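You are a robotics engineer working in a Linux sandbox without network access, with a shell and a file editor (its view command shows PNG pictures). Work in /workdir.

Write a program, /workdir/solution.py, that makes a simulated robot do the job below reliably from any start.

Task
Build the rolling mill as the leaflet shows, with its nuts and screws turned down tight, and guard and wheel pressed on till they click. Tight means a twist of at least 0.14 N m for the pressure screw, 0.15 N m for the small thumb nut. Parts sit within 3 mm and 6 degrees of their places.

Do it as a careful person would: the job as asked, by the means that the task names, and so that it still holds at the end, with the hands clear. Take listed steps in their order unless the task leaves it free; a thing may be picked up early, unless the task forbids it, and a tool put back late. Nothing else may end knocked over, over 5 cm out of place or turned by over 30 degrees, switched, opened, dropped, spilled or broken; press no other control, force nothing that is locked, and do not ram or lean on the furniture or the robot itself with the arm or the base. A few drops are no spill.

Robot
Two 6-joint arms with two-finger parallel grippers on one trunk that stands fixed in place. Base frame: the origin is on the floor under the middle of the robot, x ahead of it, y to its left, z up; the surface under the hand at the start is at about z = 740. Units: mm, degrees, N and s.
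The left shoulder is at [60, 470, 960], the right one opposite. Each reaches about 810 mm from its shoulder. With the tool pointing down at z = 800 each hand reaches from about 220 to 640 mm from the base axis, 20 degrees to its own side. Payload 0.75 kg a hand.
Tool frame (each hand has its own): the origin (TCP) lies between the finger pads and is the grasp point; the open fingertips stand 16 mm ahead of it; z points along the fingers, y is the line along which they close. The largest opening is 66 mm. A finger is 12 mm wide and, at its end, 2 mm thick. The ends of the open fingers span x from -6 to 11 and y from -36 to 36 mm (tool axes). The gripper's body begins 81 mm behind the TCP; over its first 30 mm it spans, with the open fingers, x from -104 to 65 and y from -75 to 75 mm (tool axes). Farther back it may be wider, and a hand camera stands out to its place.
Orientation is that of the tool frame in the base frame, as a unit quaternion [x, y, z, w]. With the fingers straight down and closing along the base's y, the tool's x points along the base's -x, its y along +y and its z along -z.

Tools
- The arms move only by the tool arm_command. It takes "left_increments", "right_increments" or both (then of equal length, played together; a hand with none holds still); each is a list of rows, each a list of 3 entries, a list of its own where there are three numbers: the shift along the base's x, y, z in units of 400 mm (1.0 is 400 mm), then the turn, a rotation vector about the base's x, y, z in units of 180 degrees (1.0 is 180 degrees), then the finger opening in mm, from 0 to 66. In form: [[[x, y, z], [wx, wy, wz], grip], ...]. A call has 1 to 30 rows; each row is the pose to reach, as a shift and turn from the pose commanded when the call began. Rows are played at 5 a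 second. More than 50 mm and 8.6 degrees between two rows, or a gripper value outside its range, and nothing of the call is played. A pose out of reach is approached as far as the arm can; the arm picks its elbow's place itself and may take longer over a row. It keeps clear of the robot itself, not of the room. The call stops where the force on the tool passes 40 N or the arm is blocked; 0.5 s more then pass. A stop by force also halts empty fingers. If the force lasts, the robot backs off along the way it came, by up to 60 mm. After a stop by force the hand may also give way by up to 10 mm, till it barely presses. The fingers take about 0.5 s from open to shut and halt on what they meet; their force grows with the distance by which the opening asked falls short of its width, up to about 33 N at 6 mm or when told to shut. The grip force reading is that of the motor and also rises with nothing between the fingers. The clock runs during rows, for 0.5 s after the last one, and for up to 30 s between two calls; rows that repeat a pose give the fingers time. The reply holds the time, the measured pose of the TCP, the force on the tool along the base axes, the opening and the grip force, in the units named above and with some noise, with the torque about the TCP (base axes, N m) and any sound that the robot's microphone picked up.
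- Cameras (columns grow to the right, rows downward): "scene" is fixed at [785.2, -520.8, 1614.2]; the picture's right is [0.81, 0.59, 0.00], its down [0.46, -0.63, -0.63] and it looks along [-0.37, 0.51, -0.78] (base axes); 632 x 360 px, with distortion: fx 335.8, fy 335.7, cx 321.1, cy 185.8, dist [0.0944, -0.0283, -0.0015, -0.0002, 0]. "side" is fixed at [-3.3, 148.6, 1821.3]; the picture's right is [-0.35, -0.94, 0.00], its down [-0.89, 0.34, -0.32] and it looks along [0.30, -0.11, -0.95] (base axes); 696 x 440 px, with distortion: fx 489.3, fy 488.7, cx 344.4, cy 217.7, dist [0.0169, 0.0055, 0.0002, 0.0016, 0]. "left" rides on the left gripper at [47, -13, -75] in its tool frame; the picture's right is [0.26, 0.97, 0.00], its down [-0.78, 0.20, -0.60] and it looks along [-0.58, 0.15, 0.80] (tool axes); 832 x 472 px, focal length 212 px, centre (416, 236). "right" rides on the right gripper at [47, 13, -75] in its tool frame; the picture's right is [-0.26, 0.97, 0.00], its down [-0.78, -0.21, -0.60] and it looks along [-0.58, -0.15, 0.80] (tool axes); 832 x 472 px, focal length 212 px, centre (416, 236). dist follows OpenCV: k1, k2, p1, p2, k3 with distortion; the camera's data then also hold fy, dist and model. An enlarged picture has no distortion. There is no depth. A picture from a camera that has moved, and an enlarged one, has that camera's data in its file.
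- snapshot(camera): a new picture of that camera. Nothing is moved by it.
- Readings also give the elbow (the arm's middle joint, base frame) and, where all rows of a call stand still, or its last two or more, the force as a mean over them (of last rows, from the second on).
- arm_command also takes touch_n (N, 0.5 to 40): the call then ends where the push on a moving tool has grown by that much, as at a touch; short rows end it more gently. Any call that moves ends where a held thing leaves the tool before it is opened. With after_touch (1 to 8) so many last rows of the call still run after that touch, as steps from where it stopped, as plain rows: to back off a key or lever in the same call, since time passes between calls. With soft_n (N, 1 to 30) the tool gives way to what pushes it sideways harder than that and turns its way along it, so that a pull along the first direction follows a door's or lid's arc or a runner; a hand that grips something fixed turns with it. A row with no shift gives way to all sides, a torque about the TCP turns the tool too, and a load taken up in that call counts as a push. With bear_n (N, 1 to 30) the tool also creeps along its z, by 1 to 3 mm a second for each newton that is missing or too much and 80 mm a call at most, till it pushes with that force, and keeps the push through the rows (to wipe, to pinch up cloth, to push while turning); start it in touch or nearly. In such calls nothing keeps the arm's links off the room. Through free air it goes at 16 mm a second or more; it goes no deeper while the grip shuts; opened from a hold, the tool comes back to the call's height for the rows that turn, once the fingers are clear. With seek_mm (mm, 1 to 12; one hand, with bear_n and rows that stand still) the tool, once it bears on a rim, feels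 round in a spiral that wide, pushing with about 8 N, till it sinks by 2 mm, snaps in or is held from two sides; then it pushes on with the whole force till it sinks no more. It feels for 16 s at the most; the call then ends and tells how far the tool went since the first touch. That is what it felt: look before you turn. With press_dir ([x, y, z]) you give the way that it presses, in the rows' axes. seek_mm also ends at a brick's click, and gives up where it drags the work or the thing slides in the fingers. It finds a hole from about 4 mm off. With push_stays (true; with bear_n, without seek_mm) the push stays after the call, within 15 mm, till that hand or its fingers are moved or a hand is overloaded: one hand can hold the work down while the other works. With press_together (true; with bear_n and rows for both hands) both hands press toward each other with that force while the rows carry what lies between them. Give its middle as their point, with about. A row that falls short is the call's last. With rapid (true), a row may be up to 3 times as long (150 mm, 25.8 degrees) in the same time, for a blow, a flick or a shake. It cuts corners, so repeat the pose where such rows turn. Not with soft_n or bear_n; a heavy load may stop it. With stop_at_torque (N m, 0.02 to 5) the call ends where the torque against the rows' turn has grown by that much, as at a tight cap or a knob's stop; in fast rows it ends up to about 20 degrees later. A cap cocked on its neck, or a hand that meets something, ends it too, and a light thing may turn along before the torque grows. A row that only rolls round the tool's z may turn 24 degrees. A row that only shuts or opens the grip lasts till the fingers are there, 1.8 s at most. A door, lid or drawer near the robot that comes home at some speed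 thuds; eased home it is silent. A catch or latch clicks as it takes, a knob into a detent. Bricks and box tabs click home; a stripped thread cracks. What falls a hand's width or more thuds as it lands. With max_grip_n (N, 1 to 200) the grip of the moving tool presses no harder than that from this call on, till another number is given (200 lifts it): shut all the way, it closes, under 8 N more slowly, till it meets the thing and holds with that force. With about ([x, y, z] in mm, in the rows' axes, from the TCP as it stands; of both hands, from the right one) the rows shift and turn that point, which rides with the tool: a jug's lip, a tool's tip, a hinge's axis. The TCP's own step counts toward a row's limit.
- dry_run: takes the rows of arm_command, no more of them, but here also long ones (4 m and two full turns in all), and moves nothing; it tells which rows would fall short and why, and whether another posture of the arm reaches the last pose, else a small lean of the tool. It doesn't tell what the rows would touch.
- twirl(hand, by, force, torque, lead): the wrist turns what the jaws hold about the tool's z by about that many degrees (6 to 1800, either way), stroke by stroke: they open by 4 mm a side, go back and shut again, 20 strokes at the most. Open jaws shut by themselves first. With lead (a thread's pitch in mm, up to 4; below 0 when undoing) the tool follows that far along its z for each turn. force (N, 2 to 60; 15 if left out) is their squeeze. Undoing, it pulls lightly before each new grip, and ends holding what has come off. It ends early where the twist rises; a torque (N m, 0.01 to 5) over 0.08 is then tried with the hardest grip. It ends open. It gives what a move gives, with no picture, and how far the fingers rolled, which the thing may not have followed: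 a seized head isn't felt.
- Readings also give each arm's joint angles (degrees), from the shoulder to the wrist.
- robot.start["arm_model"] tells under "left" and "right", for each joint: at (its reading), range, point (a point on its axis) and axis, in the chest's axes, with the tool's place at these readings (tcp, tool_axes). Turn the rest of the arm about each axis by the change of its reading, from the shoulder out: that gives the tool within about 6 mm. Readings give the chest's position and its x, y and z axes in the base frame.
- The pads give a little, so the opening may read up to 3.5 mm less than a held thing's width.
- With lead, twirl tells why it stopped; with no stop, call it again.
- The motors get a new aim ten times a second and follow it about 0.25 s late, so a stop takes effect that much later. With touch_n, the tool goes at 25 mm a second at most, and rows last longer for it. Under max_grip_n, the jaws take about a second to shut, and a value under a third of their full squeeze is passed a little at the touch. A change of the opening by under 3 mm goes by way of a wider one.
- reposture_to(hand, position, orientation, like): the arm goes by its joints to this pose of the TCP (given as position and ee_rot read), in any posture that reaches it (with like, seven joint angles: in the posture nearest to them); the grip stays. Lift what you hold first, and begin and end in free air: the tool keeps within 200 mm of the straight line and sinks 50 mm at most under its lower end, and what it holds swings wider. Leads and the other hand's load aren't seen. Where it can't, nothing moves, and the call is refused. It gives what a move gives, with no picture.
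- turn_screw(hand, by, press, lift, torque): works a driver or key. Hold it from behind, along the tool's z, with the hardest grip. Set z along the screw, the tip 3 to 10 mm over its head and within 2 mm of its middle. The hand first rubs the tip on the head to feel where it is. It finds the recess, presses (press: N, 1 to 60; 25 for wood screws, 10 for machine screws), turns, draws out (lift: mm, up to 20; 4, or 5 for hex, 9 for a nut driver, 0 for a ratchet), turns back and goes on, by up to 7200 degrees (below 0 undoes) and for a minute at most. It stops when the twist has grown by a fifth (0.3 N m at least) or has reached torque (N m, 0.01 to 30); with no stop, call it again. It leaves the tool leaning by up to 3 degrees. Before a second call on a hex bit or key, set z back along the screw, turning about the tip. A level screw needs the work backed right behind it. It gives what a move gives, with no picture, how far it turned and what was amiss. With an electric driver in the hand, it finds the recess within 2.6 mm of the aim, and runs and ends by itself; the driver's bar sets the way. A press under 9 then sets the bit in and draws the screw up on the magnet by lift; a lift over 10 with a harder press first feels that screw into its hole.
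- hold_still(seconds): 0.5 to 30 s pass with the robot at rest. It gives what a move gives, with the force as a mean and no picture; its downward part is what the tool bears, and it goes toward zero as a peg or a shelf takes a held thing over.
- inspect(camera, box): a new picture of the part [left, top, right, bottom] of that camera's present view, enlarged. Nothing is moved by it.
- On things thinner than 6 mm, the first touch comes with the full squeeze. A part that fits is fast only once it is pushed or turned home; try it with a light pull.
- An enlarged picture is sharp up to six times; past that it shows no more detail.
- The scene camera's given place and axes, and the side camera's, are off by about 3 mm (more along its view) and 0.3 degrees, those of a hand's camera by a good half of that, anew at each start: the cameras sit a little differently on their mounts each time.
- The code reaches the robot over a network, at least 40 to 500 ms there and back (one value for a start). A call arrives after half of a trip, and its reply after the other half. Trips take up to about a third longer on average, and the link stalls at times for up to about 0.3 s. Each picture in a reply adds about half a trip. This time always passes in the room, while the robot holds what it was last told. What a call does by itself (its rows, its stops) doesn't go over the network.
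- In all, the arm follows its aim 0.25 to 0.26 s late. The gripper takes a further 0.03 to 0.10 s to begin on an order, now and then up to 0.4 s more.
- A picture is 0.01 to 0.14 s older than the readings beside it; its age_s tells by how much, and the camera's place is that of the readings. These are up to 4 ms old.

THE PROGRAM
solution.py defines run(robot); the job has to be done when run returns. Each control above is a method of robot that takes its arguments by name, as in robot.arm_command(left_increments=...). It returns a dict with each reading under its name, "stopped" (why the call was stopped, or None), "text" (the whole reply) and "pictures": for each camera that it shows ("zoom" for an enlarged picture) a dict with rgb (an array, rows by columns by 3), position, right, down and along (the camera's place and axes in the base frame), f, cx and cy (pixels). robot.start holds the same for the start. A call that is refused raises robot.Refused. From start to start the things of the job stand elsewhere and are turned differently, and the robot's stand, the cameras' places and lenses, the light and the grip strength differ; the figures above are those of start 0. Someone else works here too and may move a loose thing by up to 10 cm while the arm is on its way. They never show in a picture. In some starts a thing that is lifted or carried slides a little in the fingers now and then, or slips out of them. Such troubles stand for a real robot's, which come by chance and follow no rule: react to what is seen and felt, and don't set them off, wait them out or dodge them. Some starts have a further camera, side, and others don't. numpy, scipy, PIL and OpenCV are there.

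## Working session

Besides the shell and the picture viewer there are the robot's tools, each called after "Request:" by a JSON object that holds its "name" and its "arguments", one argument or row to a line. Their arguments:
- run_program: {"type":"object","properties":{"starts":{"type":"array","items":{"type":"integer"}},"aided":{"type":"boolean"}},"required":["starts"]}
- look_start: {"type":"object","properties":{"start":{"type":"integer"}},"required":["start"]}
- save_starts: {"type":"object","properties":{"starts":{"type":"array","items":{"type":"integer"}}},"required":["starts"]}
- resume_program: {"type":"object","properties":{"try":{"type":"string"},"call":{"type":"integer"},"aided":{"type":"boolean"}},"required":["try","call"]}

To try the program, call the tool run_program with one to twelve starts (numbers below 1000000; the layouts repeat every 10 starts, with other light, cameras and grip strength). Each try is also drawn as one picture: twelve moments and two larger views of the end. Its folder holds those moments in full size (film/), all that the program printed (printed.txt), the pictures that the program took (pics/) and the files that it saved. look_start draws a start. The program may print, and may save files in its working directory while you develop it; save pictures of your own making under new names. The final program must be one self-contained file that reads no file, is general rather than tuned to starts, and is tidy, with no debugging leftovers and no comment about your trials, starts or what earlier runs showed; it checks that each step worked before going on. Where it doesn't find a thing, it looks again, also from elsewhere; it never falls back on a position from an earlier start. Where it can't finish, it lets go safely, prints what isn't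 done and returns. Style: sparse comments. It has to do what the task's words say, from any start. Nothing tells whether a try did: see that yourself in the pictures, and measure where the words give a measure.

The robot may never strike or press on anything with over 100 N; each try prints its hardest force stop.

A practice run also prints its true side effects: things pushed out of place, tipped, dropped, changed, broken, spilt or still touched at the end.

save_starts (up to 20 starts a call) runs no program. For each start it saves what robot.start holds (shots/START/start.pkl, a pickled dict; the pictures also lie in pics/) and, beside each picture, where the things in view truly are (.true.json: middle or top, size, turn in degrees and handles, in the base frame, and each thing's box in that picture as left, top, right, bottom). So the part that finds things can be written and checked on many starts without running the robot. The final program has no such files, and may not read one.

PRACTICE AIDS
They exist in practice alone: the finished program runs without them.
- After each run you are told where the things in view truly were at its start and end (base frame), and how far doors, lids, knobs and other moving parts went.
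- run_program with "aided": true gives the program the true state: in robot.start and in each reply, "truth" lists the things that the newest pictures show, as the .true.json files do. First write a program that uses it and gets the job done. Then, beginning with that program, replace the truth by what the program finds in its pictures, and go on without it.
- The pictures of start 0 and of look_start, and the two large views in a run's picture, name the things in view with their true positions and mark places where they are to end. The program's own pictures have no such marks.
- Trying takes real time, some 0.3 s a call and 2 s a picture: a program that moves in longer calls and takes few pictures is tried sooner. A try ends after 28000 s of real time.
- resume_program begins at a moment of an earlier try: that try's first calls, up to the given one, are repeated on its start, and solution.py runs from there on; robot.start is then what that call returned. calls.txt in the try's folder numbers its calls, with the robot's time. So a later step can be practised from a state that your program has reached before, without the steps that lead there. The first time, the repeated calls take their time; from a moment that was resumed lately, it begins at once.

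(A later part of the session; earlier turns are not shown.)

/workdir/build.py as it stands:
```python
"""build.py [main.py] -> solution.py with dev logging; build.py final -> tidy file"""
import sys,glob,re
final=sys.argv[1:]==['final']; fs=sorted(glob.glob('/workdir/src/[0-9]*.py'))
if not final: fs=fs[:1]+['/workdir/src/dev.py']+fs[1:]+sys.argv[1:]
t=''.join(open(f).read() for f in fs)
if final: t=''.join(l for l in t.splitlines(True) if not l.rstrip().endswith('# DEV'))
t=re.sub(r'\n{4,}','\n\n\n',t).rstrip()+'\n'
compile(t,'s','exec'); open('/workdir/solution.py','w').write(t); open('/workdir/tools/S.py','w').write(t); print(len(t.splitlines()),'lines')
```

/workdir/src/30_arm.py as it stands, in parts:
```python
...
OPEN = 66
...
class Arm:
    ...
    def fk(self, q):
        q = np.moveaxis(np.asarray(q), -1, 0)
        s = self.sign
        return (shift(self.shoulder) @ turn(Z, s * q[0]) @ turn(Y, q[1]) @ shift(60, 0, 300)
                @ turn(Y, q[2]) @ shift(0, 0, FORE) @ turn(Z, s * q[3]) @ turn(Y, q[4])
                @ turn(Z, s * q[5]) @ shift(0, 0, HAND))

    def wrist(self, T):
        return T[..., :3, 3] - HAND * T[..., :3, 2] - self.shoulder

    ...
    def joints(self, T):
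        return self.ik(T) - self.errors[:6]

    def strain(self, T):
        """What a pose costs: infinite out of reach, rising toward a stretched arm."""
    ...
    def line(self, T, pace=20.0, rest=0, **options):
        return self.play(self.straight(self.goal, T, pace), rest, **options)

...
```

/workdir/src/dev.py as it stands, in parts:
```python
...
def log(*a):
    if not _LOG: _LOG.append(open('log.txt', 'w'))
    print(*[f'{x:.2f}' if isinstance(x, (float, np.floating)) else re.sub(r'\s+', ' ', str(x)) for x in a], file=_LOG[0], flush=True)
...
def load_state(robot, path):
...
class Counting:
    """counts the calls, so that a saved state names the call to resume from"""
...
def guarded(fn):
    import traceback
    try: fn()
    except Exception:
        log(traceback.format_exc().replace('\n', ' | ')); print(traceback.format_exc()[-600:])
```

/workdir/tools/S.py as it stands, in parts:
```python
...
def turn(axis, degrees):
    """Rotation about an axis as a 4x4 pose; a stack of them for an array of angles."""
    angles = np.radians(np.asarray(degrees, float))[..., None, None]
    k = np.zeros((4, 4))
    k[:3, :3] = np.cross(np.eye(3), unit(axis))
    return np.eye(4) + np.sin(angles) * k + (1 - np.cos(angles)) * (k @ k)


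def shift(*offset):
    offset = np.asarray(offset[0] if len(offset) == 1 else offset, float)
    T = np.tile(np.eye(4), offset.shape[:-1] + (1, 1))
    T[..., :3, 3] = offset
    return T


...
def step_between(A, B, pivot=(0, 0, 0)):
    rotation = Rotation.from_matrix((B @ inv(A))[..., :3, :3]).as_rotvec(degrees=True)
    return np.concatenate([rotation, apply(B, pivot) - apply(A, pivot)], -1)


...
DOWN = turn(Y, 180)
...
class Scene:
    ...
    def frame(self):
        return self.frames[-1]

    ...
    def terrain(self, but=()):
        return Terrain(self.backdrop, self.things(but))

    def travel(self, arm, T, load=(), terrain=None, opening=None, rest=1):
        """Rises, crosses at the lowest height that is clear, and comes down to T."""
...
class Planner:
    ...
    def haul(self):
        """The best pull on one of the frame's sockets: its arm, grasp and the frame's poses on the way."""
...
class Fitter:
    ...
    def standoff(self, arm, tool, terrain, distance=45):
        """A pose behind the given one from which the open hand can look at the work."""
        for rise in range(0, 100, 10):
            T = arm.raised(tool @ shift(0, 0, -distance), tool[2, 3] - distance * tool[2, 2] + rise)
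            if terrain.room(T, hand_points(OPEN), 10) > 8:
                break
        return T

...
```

```bash
cd /workdir; sed -n '150,200p' runs/016_start16/calls.txt | cut -c1-230; grep -v '^ rec\|^note\|^find\|^ \[o' runs/016_start16/log.txt | cut -c1-150 | tail -32
```

```text
150 220.8 s snapshot
151 221.2 s inspect
152 224.2 s arm_command
153 226.3 s arm_command
154 226.5 s snapshot
155 226.9 s inspect
156 227.9 s inspect
157 230.8 s arm_command
158 235.2 s arm_command
159 239.3 s arm_command
160 239.6 s snapshot
161 239.9 s inspect
162 241.8 s arm_command
163 242.7 s arm_command
164 243.6 s arm_command
165 244.6 s arm_command
166 245.5 s arm_command
167 246.6 s arm_command
168 248.4 s arm_command
169 249.9 s arm_command
170 252.3 s arm_command
171 253.6 s arm_command
172 255.3 s arm_command
173 259.1 s arm_command
174 259.3 s snapshot
175 262.2 s arm_command
176 262.4 s inspect
177 268.9 s arm_command
178 271.8 s arm_command
179 272.1 s inspect
180 272.5 s inspect
181 273.1 s inspect
182 275.2 s arm_command
183 276.5 s arm_command
184 277.6 s arm_command
185 278.8 s arm_command
186 279.9 s arm_command
187 281.7 s arm_command
188 286.3 s arm_command
189 290.8 s arm_command
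190 291.1 s inspect
191 291.5 s snapshot
192 291.9 s inspect
193 293.3 s arm_command
194 294.4 s arm_command
195 295.6 s arm_command
196 296.7 s arm_command
197 298.4 s arm_command
198 300.4 s arm_command
199 300.7 s inspect
200 301.0 s snapshot
route half bearing 18.07 left [378. 66. 740.] 332.20
 examine half bearing 0.73 [0.74 0.98 0. 1. ] [-1.44 1.16 -0.53 -5.41 -3.42 -0.95]
pick left half bearing [406.53 130.4 753.34] cost 0.40 0.94 2.31 tilt 31.10 open 37.00 25
 creep [ 3.86 -5.52 -9.84 -11.65 4.73 37.51] [-1. 0. 3.3]
 creep [ 5.32 -5.93 -9.02 -6. 13.82 18.68] [ 0.2 -0.2 3.9]
 creep [ 4.7 -4.83 -7.08 -4.42 14.57 8.62] [ 1.2 -0.8 3.4]
 creep [ 3.7 -4.06 -4.55 -2.82 14.01 2.95] [-6. 3.5 4.2]
 gap 24.20 [-8.5 5.5 5.9]
 held half bearing 0.74 0.89 [ 1.16 -2.43 -1.9 0.82 -1.79 -1.76] 24.20
 creep [ 1.24 -3.39 -3.66 -12.66 -6.03 51.79] [ 0.1 -0.8 4.5]
 creep [ 2.68 -3.74 -2.68 -5.03 3. 36.61] [-2.8 2.6 4. ]
set down half bearing [ 2.52 -3.84 -2.63 -3.75 2.41 33.85] [-3.2 6.2 3.2]
 examine half bearing 0.71 [0.39 0.61 0.02 0.73] [ -2.14 4.77 -3.66 -2.78 -0.56 -36.17]
route half bearing 6.24 right seat 230.80
 examine half bearing 0.78 [0.86 0.82 0. 1. ] [ 0.77 -1.47 0.64 -1.15 1.92 4.12]
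 examine double bearing 0.83 [0.83 0.98 0. 1. ] [ 1. -0.62 0.42 -4.12 2.2 -1.46]
pick right half bearing [369.77 69.43 749.78] cost 1.41 1.87 2.55 tilt 30.59 open 37.00 25
 creep [ 0.37 -0.16 -0.01 0.46 1.47 2.26] [-11.9 -27.2 2.8]
 creep [ 0.16 -0. 0.21 -0.46 0.93 2.7 ] [ -6. -14.4 4.6]
 creep [-0. -0.01 -0.04 -1.16 0.21 0.41] [-10.7 -26.9 3.7]
 gap 24.50 [ -4.8 -10.8 4.7]
 held half bearing 0.89 0.60 [-0.1 0.39 -0.22 1.12 -0.96 0.2 ] 24.50
 frame 0.76 0.49 [ 1.05 -0.28 0.36 -0.13 1.84 1.25]
 creep [ 0.18 0.19 0.02 -0.71 -0.24 1.52] [0.6 3.1 4.9]
 creep [ 0.27 0.04 -0.02 0.38 0.3 1.5 ] [1.2 1.9 5.4]
 creep [ 0.15 -0.25 -0.35 -0.18 -0.78 0.6 ] [1.3 1.9 4.5]
 engage half bearing before [ 0.15 -0.25 -0.35 -0.54 -2.1 72.58] in 7.10 of 9 [ 0.19 -0.25 -0.2 0.24 -1.2 62.99] [2.4 3.1 5.6]
 in half bearing early 9.00 [ 0.09 -0.29 -0.02 -0.17 -0.33 10.44] [1.9 2.5 5. ]
 frame 0.75 0.52 [ 1.04 -0.25 0.39 0. 2.78 1.53]
seated half bearing 0.89 0.47 [ 0.16 1.08 0.12 0.1 -1.01 -1.76]
SAVED step0 clock 420.20 call 277
Traceback (most recent call last): | File "solution.py", line 141, in guarded | try: fn() | ~~^^ | File "solution.py", line 1858, in go | for seat in 
```

View /workdir/runs/016_start16/film.png

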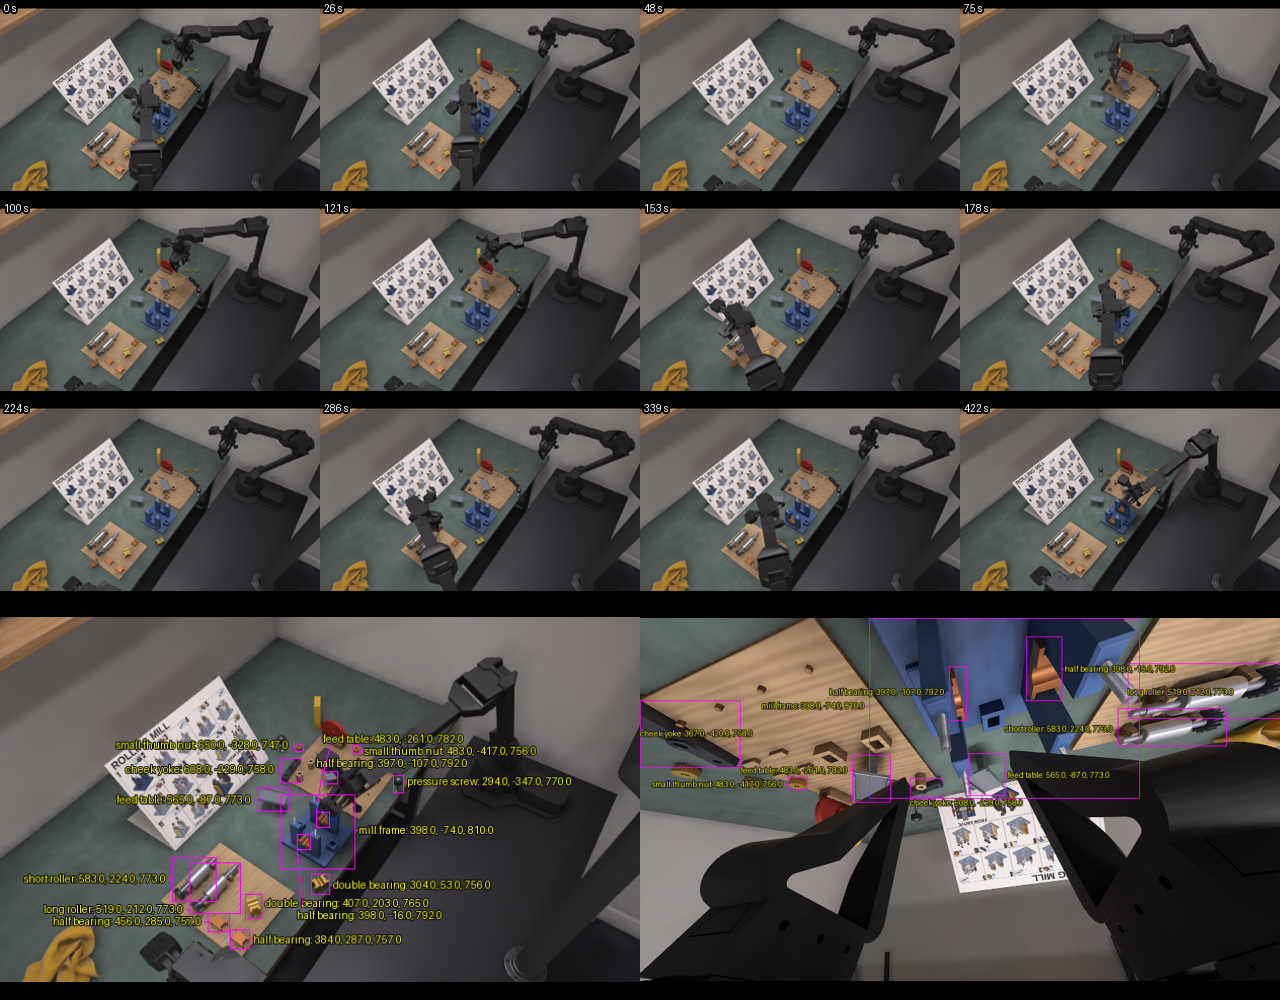

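```bash
cd /workdir; cat > mains/t1.py <<'E'


def run(robot):
    f=load_state(Counting(robot),'/workdir/runs/016_start16/surveyed.pkl'); sc=f.scene
    def go():
        arm,grasp,frames,_=f.planner.haul()
        sc.travel(arm,f.standoff(arm,sc.frame@grasp,sc.terrain()),opening=OPEN,rest=3)
        log(arm.q,arm.aim,arm.reply['text'][:900])
        T=sc.frame@grasp
        def dry(T):
            s=step_between(arm.fk(arm.aim),arm.fk(arm.joints(T)))
            return robot.dry_run(**{arm.name+'_increments':[[(s[3:]/400).tolist(),(s[:3]/180).tolist(),44.]]})['text']
        log(arm.joints(T),arm.wrist(T),T[:3,3],dry(T)[:600])
        arm.line(T@shift(0,0,-20),10,rest=2); log(arm.q,arm.aim,arm.reply['text'][:900])
        for a in sc.arms:
            arm=a
            for p,tilt,az in (((285,-52,772),35,0),((285,-52,772),20,0),((330,-52,772),45,0),((285,50,772),45,0),((285,150,772),45,0),((285,300,772),45,0),((300,0,850),45,0),((300,0,772),45,-50)):
                for spin in (0,180):
                    T=shift(p[0],-p[1]*a.sign,p[2])@turn(Z,-az*a.sign)@turn(Y,-tilt)@DOWN@turn(Z,spin)
                    log(a.name,p,tilt,az,spin,a.strain(T),a.joints(T).round(),dry(T)[:260])
    guarded(go)
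E
python3 build.py mains/t1.py
```

```text
1865 lines
```

Request:
{"name": "resume_program", "arguments": {
  "try": "016_start16",
  "call": 156
}}

```text
start 16: the program ran to its end; ended at 248 s after 37 calls; force stops 0; side effects: none; picture: runs/017_start16/film.png
truly, at the start (base frame, mm): mill frame middle [398.0, -74.0, 810.0], turned 90.0 degrees; long roller middle [519.0, 212.0, 773.0], turned -2.0 degrees; short roller middle [583.0, 224.0, 773.0], turned -2.0 degrees; half bearing middle [411.0, 129.0, 757.0], turned 173.0 degrees; double bearing middle [407.0, 203.0, 765.0], turned -123.0 degrees; half bearing middle [456.0, 285.0, 757.0], turned -92.0 degrees; feed table middle [483.0, -261.0, 782.0], turned 47.0 degrees; cheek yoke middle [608.0, -229.0, 758.0], turned -173.0 degrees; half bearing middle [511.0, 335.0, 754.0], turned 161.0 degrees; double bearing middle [304.0, 53.0, 756.0], turned -26.0 degrees; half bearing middle [384.0, 287.0, 757.0], turned -92.0 degrees; feed table middle [565.0, -87.0, 773.0], turned -71.0 degrees; cheek yoke middle [367.0, -420.0, 758.0], turned -111.0 degrees; pressure screw middle [294.0, -347.0, 770.0], turned 147.0 degrees; small thumb nut middle [650.0, -328.0, 747.0], turned 149.0 degrees; small thumb nut middle [483.0, -417.0, 756.0], turned 91.0 degrees
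truly, at the end (base frame, mm): mill frame middle [398.0, -74.0, 810.0], turned 90.0 degrees; long roller middle [519.0, 212.0, 773.0], turned -2.0 degrees; short roller middle [583.0, 224.0, 773.0], turned -2.0 degrees; half bearing middle [411.0, 129.0, 757.0], turned 173.0 degrees; double bearing middle [407.0, 203.0, 765.0], turned -123.0 degrees; half bearing middle [456.0, 285.0, 757.0], turned -92.0 degrees; feed table middle [483.0, -261.0, 782.0], turned 47.0 degrees; cheek yoke middle [608.0, -229.0, 758.0], turned -173.0 degrees; half bearing middle [511.0, 335.0, 754.0], turned 161.0 degrees; double bearing middle [304.0, 53.0, 756.0], turned -26.0 degrees; half bearing middle [384.0, 287.0, 757.0], turned -92.0 degrees; feed table middle [565.0, -87.0, 773.0], turned -71.0 degrees; cheek yoke middle [367.0, -420.0, 758.0], turned -111.0 degrees; pressure screw middle [294.0, -347.0, 770.0], turned 147.0 degrees; small thumb nut middle [650.0, -328.0, 747.0], turned 149.0 degrees; small thumb nut middle [483.0, -417.0, 756.0], turned 91.0 degrees
```

```bash
cd /workdir; cut -c1-1000 runs/017_start16/log.txt | head -22
```

```text
haul 20.30 stay [163.88] left [345.3 -51.64] 89.01 []
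[ 75.52 50.74 62.72 -35.08 61.64 -88.03] [ 75.76 50.64 63.36 -36.25 60.38 -86.7 ] clock: 238.8 left_position: [301.8, -61.7, 814.0] left_ee_rot: [0.962, 0.006, 0.274, 0.011] left_ft_force: [1.0, -4.2, 4.4] left_mean force: [0.92, -3.92, 3.68] left_torque: [0.29, 0.11, 0.23] left_finger_gap: 66.0 left_gripper_force: 0.0 left_joint angles: [75.5, 50.9, 0.0, 62.6, -35.1, 61.7, -88.1] left_elbow: [127.9, 208.2, 1103.1] right_position: [244.0, -486.2, 995.0] right_ee_rot: [0.028, 0.998, 0.062, 0.005] right_ft_force: [7.0, 0.2, -0.2] right_mean force: [7.15, -0.74, 0.24] right_torque: [0.01, -0.08, -0.03] right_finger_gap: 66.0 right_gripper_force: 0.1 right_joint angles: [-12.7, -32.2, 0.0, 132.2, 7.2, 80.9, -10.6] right_elbow: [-47.1, -446.0, 1246.0] left joints allow a turn about the tool's z of: [80.0, -260.0] chest position: [0.1, 0.1, 960.1] chest axes: [[1.0, 0.0, 0.0], [0.0, 1.0, 0.0], [0.0, 0.0, 1.0]]
[ 73.02 56.47 60.12 -37.05 57.38 -87.3 ] [ 155.07 -529.05 -22.98] [329.78 -59.48 773.19] left hand would fall short: row 1 (row 1: the arm would meet the robot's body; short by 41.0 mm and 0.0 degrees; no clear posture reaches the last pose from here; it does with the tool turned by [-9.0, 10.0, -6.0] degrees about the base axes)
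[ 75.31 51.56 61.64 -35.16 60.94 -89.02] [ 74.04 53.53 60.95 -36.79 58.48 -87.09] clock: 240.4 left_position: [304.7, -66.5, 811.7] left_ee_rot: [0.961, -0.002, 0.275, 0.016] left_ft_force: [-9.0, 18.5, 9.4] left_torque: [0.18, 1.06, -0.19] left_finger_gap: 66.0 left_gripper_force: 0.0 left_joint angles: [75.3, 51.6, 0.0, 61.6, -35.2, 60.9, -89.0] left_elbow: [129.1, 207.1, 1098.9] left hand out of reach, approached as far as the arm can: row 3 (row 3: the arm would meet the robot's body; short by 11.0 mm and 0.0 degrees) right_position: [244.0, -486.2, 994.9] right_ee_rot: [0.03, 0.998, 0.062, 0.005] right_ft_force: [7.9, -1.6, -0.5] right_torque: [0.05, -0.08, -0.08] right_finger_gap: 66.0 right_gripper_force: 0.1 right_joint angles: [-12.7, -32.2, 0.0, 132.3, 7.2, 80.9, -10.6] right_elbow: [-47.1, -446.0, 1246.0] left joints allow a turn about the tool's z of: [80.0, -260.0] chest position: [0.1, 0.1, 960.1] chest axes: [[1.0, 0.0, 0.0], [0.0, 1.0, 0.0], [0.0, 0.0,
left (285, -52, 772) 35 0 0 0.3735983906595173 [ 77. 53. 68. -38. 57. 99.] left hand would fall short: row 1 (row 1: the arm would meet the robot's body; short by 47.0 mm and 178.0 degrees; no clear posture reaches the last pose from here; it does with the tool turned by [-9.0, 10.0, -6.0] degrees about the base axes)
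left (285, -52, 772) 35 0 180 0.26446206243047177 [ 77. 53. 68. -38. 57. -81.] left hand would fall short: row 1 (row 1: the arm would meet the robot's body; short by 47.0 mm and 2.0 degrees; no clear posture reaches the last pose from here; it does with the tool turned by [0.0, 15.0, 0.0] degrees about the base axes)
left (285, -52, 772) 20 0 0 0.14026414307348178 [ 73. 53. 63. -19. 58. 83.] left hand would fall short: row 1 (row 1: the arm would meet the robot's body; short by 44.0 mm and 176.0 degrees; another posture of the arm reaches the last pose)
left (285, -52, 772) 20 0 180 0.22038611277740985 [ 73. 53. 63. -19. 58. -97.] every row is in reach
left (330, -52, 772) 45 0 0 0.5571826287189214 [ 76. 56. 65. -51. 57. 105.] left hand would fall short: row 1 (row 1: the arm would meet the robot's body; short by 33.0 mm and 178.0 degrees; another posture of the arm reaches the last pose)
left (330, -52, 772) 45 0 180 0.378123456467383 [ 76. 56. 65. -51. 57. -75.] left hand would fall short: row 1 (row 1: the arm would meet the robot's body; short by 33.0 mm and 10.0 degrees; no clear posture reaches the last pose from here; it does with the tool turned by [-16.0, 21.0, -15.0] degrees about the base axes)
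left (285, 50, 772) 45 0 0 0.9723174541765169 [ 78. 40. 101. -61. 49. 127.] left hand would fall short: row 1 (row 1: the arm would meet the robot's body; short by 127.0 mm and 178.0 degrees; no clear posture reaches the last pose from here; it does with the tool turned by [0.0, 15.0, 0.0] degrees about the base axes)
left (285, 50, 772) 45 0 180 0.4820193673492413 [ 78. 40. 101. -61. 49. -53.] left hand would fall short: row 1 (row 1: the arm would meet the robot's body; short by 128.0 mm and 10.0 degrees; no clear posture reaches the last pose from here; it does with the tool turned by [-1.0, 30.0, 0.0] degrees about the base axes)
left (285, 150, 772) 45 0 0 1.5622958824033835 [ 75. 31. 124. -76. 43. 144.] left hand would fall short: row 1 (row 1: the arm would meet the robot's body; short by 222.0 mm and 176.0 degrees; no clear posture reaches the last pose from here; it does with the tool turned by [0.0, 15.0, 0.0] degrees about the base axes)
left (285, 150, 772) 45 0 180 0.7195655481820941 [ 75. 31. 124. -76. 43. -36.] left hand would fall short: row 1 (row 1: the arm would meet the robot's body; short by 226.0 mm and 10.0 degrees; no clear posture reaches the last pose from here; it does with the tool turned by [-1.0, 30.0, 0.0] degrees about the base axes)
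left (285, 300, 772) 45 0 0 inf [ 63. 22. 154. -110. 42. 175.] left hand would fall short: row 1 (row 1: the arm would meet the robot's body; short by 369.0 mm and 175.0 degrees; no clear posture reaches the last pose from here; it does with the tool turned by [-1.0, 15.0, 0.0] degrees about the base axes)
left (285, 300, 772) 45 0 180 inf [ 63. 22. 154. -110. 42. -5.] left hand would fall short: row 1 (row 1: the arm would meet the robot's body; short by 377.0 mm and 11.0 degrees; no clear posture reaches the last pose from here; it does with the tool turned by [-2.0, 30.0, 0.0] degrees about the base axes)
left (300, 0, 850) 45 0 0 0.5894110982362343 [ 78. 38. 86. -51. 57. 108.] every row is in reach
left (300, 0, 850) 45 0 180 0.3740827483352932 [ 78. 38. 86. -51. 57. -72.] every row is in reach
left (300, 0, 772) 45 -50 0 4.631846031328871 [ 67. 36. 110. -127. 15. 143.] every row is in reach
left (300, 0, 772) 45 -50 180 3.814698308581067 [ 67. 36. 110. -127. 15. -37.] left hand would fall short: row 1 (row 1: the arm would meet the robot's body; short by 78.0 mm and 49.0 degrees; no clear posture reaches the last pose from here; it does with the tool turned by [-13.0, -2.0, -7.0] degrees about the base axes)
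right (285, -52, 772) 35 0 0 0.33349122201880677 [ 75. 53. 68. -34. 60. 99.] right hand would fall short: row 1 (row 1: the arm would meet the other arm; short by 226.0 mm and 12.0 degrees; no clear posture reaches the last pose from here; it does with the tool turned by [-2.0, -15.0, 0.0] degrees about the base axes)
right (285, -52, 772) 35 0 180 0.23176753069572714 [ 75. 53. 68. -34. 60. -81.] right hand would fall short: row 1 (row 1: the arm would meet the other arm; short by 282.0 mm and 89.0 degrees; no clear posture reaches the last pose from here)
```

```bash
cd /workdir; ls -la src mains tools; wc -l src/*
```

```text
mains:
total 32
drwxr-xr-x  2 agent agent 4096 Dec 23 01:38 .
drwxr-xr-x 10 agent agent 4096 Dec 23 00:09 ..
-rw-r--r--  1 agent agent  720 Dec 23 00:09 m1.py
-rw-r--r--  1 agent agent 2433 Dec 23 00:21 m2.py
-rw-r--r--  1 agent agent 1669 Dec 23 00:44 m3.py
-rw-r--r--  1 agent agent 1481 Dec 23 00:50 m4.py
-rw-r--r--  1 agent agent  682 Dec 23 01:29 m5.py
-rw-r--r--  1 agent agent 1170 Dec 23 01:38 t1.py

src:
total 128
drwxr-xr-x  2 agent agent  4096 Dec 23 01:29 .
drwxr-xr-x 10 agent agent  4096 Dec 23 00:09 ..
-rw-r--r--  1 agent agent  2461 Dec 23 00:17 00_head.py
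-rw-r--r--  1 agent agent  4464 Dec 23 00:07 10_shape.py
-rw-r--r--  1 agent agent  6172 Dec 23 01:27 12_models.py
-rw-r--r--  1 agent agent  4852 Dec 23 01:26 14_kinds.py
-rw-r--r--  1 agent agent 12548 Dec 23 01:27 20_vision.py
-rw-r--r--  1 agent agent  4168 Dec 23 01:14 25_finding.py
-rw-r--r--  1 agent agent  9460 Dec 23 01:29 30_arm.py
-rw-r--r--  1 agent agent  2504 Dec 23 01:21 35_terrain.py
-rw-r--r--  1 agent agent  6853 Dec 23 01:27 40_scene.py
-rw-r--r--  1 agent agent  9837 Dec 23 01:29 42_survey.py
-rw-r--r--  1 agent agent  7553 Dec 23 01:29 50_plan.py
-rw-r--r--  1 agent agent  4470 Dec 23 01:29 55_haul.py
-rw-r--r--  1 agent agent 11612 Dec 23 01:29 60_work.py
-rw-r--r--  1 agent agent  3023 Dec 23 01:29 dev.py

tools:
total 7100
drwxr-xr-x  2 agent agent   4096 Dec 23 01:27 .
drwxr-xr-x 10 agent agent   4096 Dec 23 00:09 ..
-rw-r--r--  1 agent agent  91145 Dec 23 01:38 S.py
-rw-r--r--  1 agent agent    649 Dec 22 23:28 an_fric.py
-rw-r--r--  1 agent agent   1700 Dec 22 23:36 an_fric2.py
-rw-r--r--  1 agent agent  41735 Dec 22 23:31 cal15.pkl
-rw-r--r--  1 agent agent  41735 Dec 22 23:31 cal5.pkl
-rw-r--r--  1 agent agent   2577 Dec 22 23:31 cal_an.py
-rw-r--r--  1 agent agent    979 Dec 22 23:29 cal_fit.py
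-rw-r--r--  1 agent agent   1939 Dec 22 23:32 cal_nl.py
-rw-r--r--  1 agent agent   3097 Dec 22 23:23 fit_a.py
-rw-r--r--  1 agent agent   1676 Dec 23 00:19 fit_b.py
-rw-r--r--  1 agent agent   1347 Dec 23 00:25 fit_c.py
-rw-r--r--  1 agent agent   1887 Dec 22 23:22 fit_frame.py
-rw-r--r--  1 agent agent   1932 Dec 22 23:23 frame_poses.pkl
-rw-r--r--  1 agent agent    379 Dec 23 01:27 hl.py
-rw-r--r--  1 agent agent    502 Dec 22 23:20 io_.py
-rw-r--r--  1 agent agent    984 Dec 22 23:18 mont.py
-rw-r--r--  1 agent agent   2113 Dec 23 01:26 off.py
-rw-r--r--  1 agent agent   4525 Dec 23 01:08 parts0.pkl
-rw-r--r--  1 agent agent   3793 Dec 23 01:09 parts1.pkl
-rw-r--r--  1 agent agent   3793 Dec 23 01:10 parts2.pkl
-rw-r--r--  1 agent agent   4159 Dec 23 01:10 parts3.pkl
-rw-r--r--  1 agent agent   4891 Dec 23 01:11 parts4.pkl
-rw-r--r--  1 agent agent   3793 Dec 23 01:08 parts5.pkl
-rw-r--r--  1 agent agent   4159 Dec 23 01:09 parts6.pkl
-rw-r--r--  1 agent agent   3793 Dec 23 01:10 parts7.pkl
-rw-r--r--  1 agent agent   4342 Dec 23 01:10 parts8.pkl
-rw-r--r--  1 agent agent   3976 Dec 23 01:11 parts9.pkl
-rw-r--r--  1 agent agent  10437 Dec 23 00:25 pfit.py
-rw-r--r--  1 agent agent   1061 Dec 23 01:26 pl.py
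-rw-r--r--  1 agent agent   1301 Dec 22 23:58 rect_grip.py
-rw-r--r--  1 agent agent 686073 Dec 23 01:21 scene0.pkl
-rw-r--r--  1 agent agent 685890 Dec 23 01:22 scene1.pkl
-rw-r--r--  1 agent agent 685890 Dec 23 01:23 scene2.pkl
-rw-r--r--  1 agent agent 685890 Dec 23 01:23 scene3.pkl
-rw-r--r--  1 agent agent 685890 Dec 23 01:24 scene4.pkl
-rw-r--r--  1 agent agent 685890 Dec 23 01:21 scene5.pkl
-rw-r--r--  1 agent agent 685707 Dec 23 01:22 scene6.pkl
-rw-r--r--  1 agent agent 685890 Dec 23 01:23 scene7.pkl
-rw-r--r--  1 agent agent 686073 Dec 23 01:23 scene8.pkl
-rw-r--r--  1 agent agent 685890 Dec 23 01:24 scene9.pkl
-rw-r--r--  1 agent agent   3106 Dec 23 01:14 sv.py
-rw-r--r--  1 agent agent    865 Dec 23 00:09 t0.py
-rw-r--r--  1 agent agent    501 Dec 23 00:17 t1.py
-rw-r--r--  1 agent agent   2056 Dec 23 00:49 t10.py
-rw-r--r--  1 agent agent    637 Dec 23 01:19 t11.py
-rw-r--r--  1 agent agent    197 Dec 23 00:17 t2.py
-rw-r--r--  1 agent agent    474 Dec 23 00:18 t3.py
-rw-r--r--  1 agent agent   1522 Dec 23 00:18 t4.py
-rw-r--r--  1 agent agent    440 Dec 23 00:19 t5.py
-rw-r--r--  1 agent agent    598 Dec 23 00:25 t6.py
-rw-r--r--  1 agent agent    805 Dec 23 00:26 t7.py
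-rw-r--r--  1 agent agent   1973 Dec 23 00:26 t8.py
-rw-r--r--  1 agent agent    867 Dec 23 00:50 t9.py
-rw-r--r--  1 agent agent   1107 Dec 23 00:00 topv.py
   93 src/00_head.py
   96 src/10_shape.py
  177 src/12_models.py
   79 src/14_kinds.py
  259 src/20_vision.py
   91 src/25_finding.py
  199 src/30_arm.py
   55 src/35_terrain.py
  132 src/40_scene.py
  179 src/42_survey.py
  138 src/50_plan.py
   76 src/55_haul.py
  222 src/60_work.py
   50 src/dev.py
 1846 total
```

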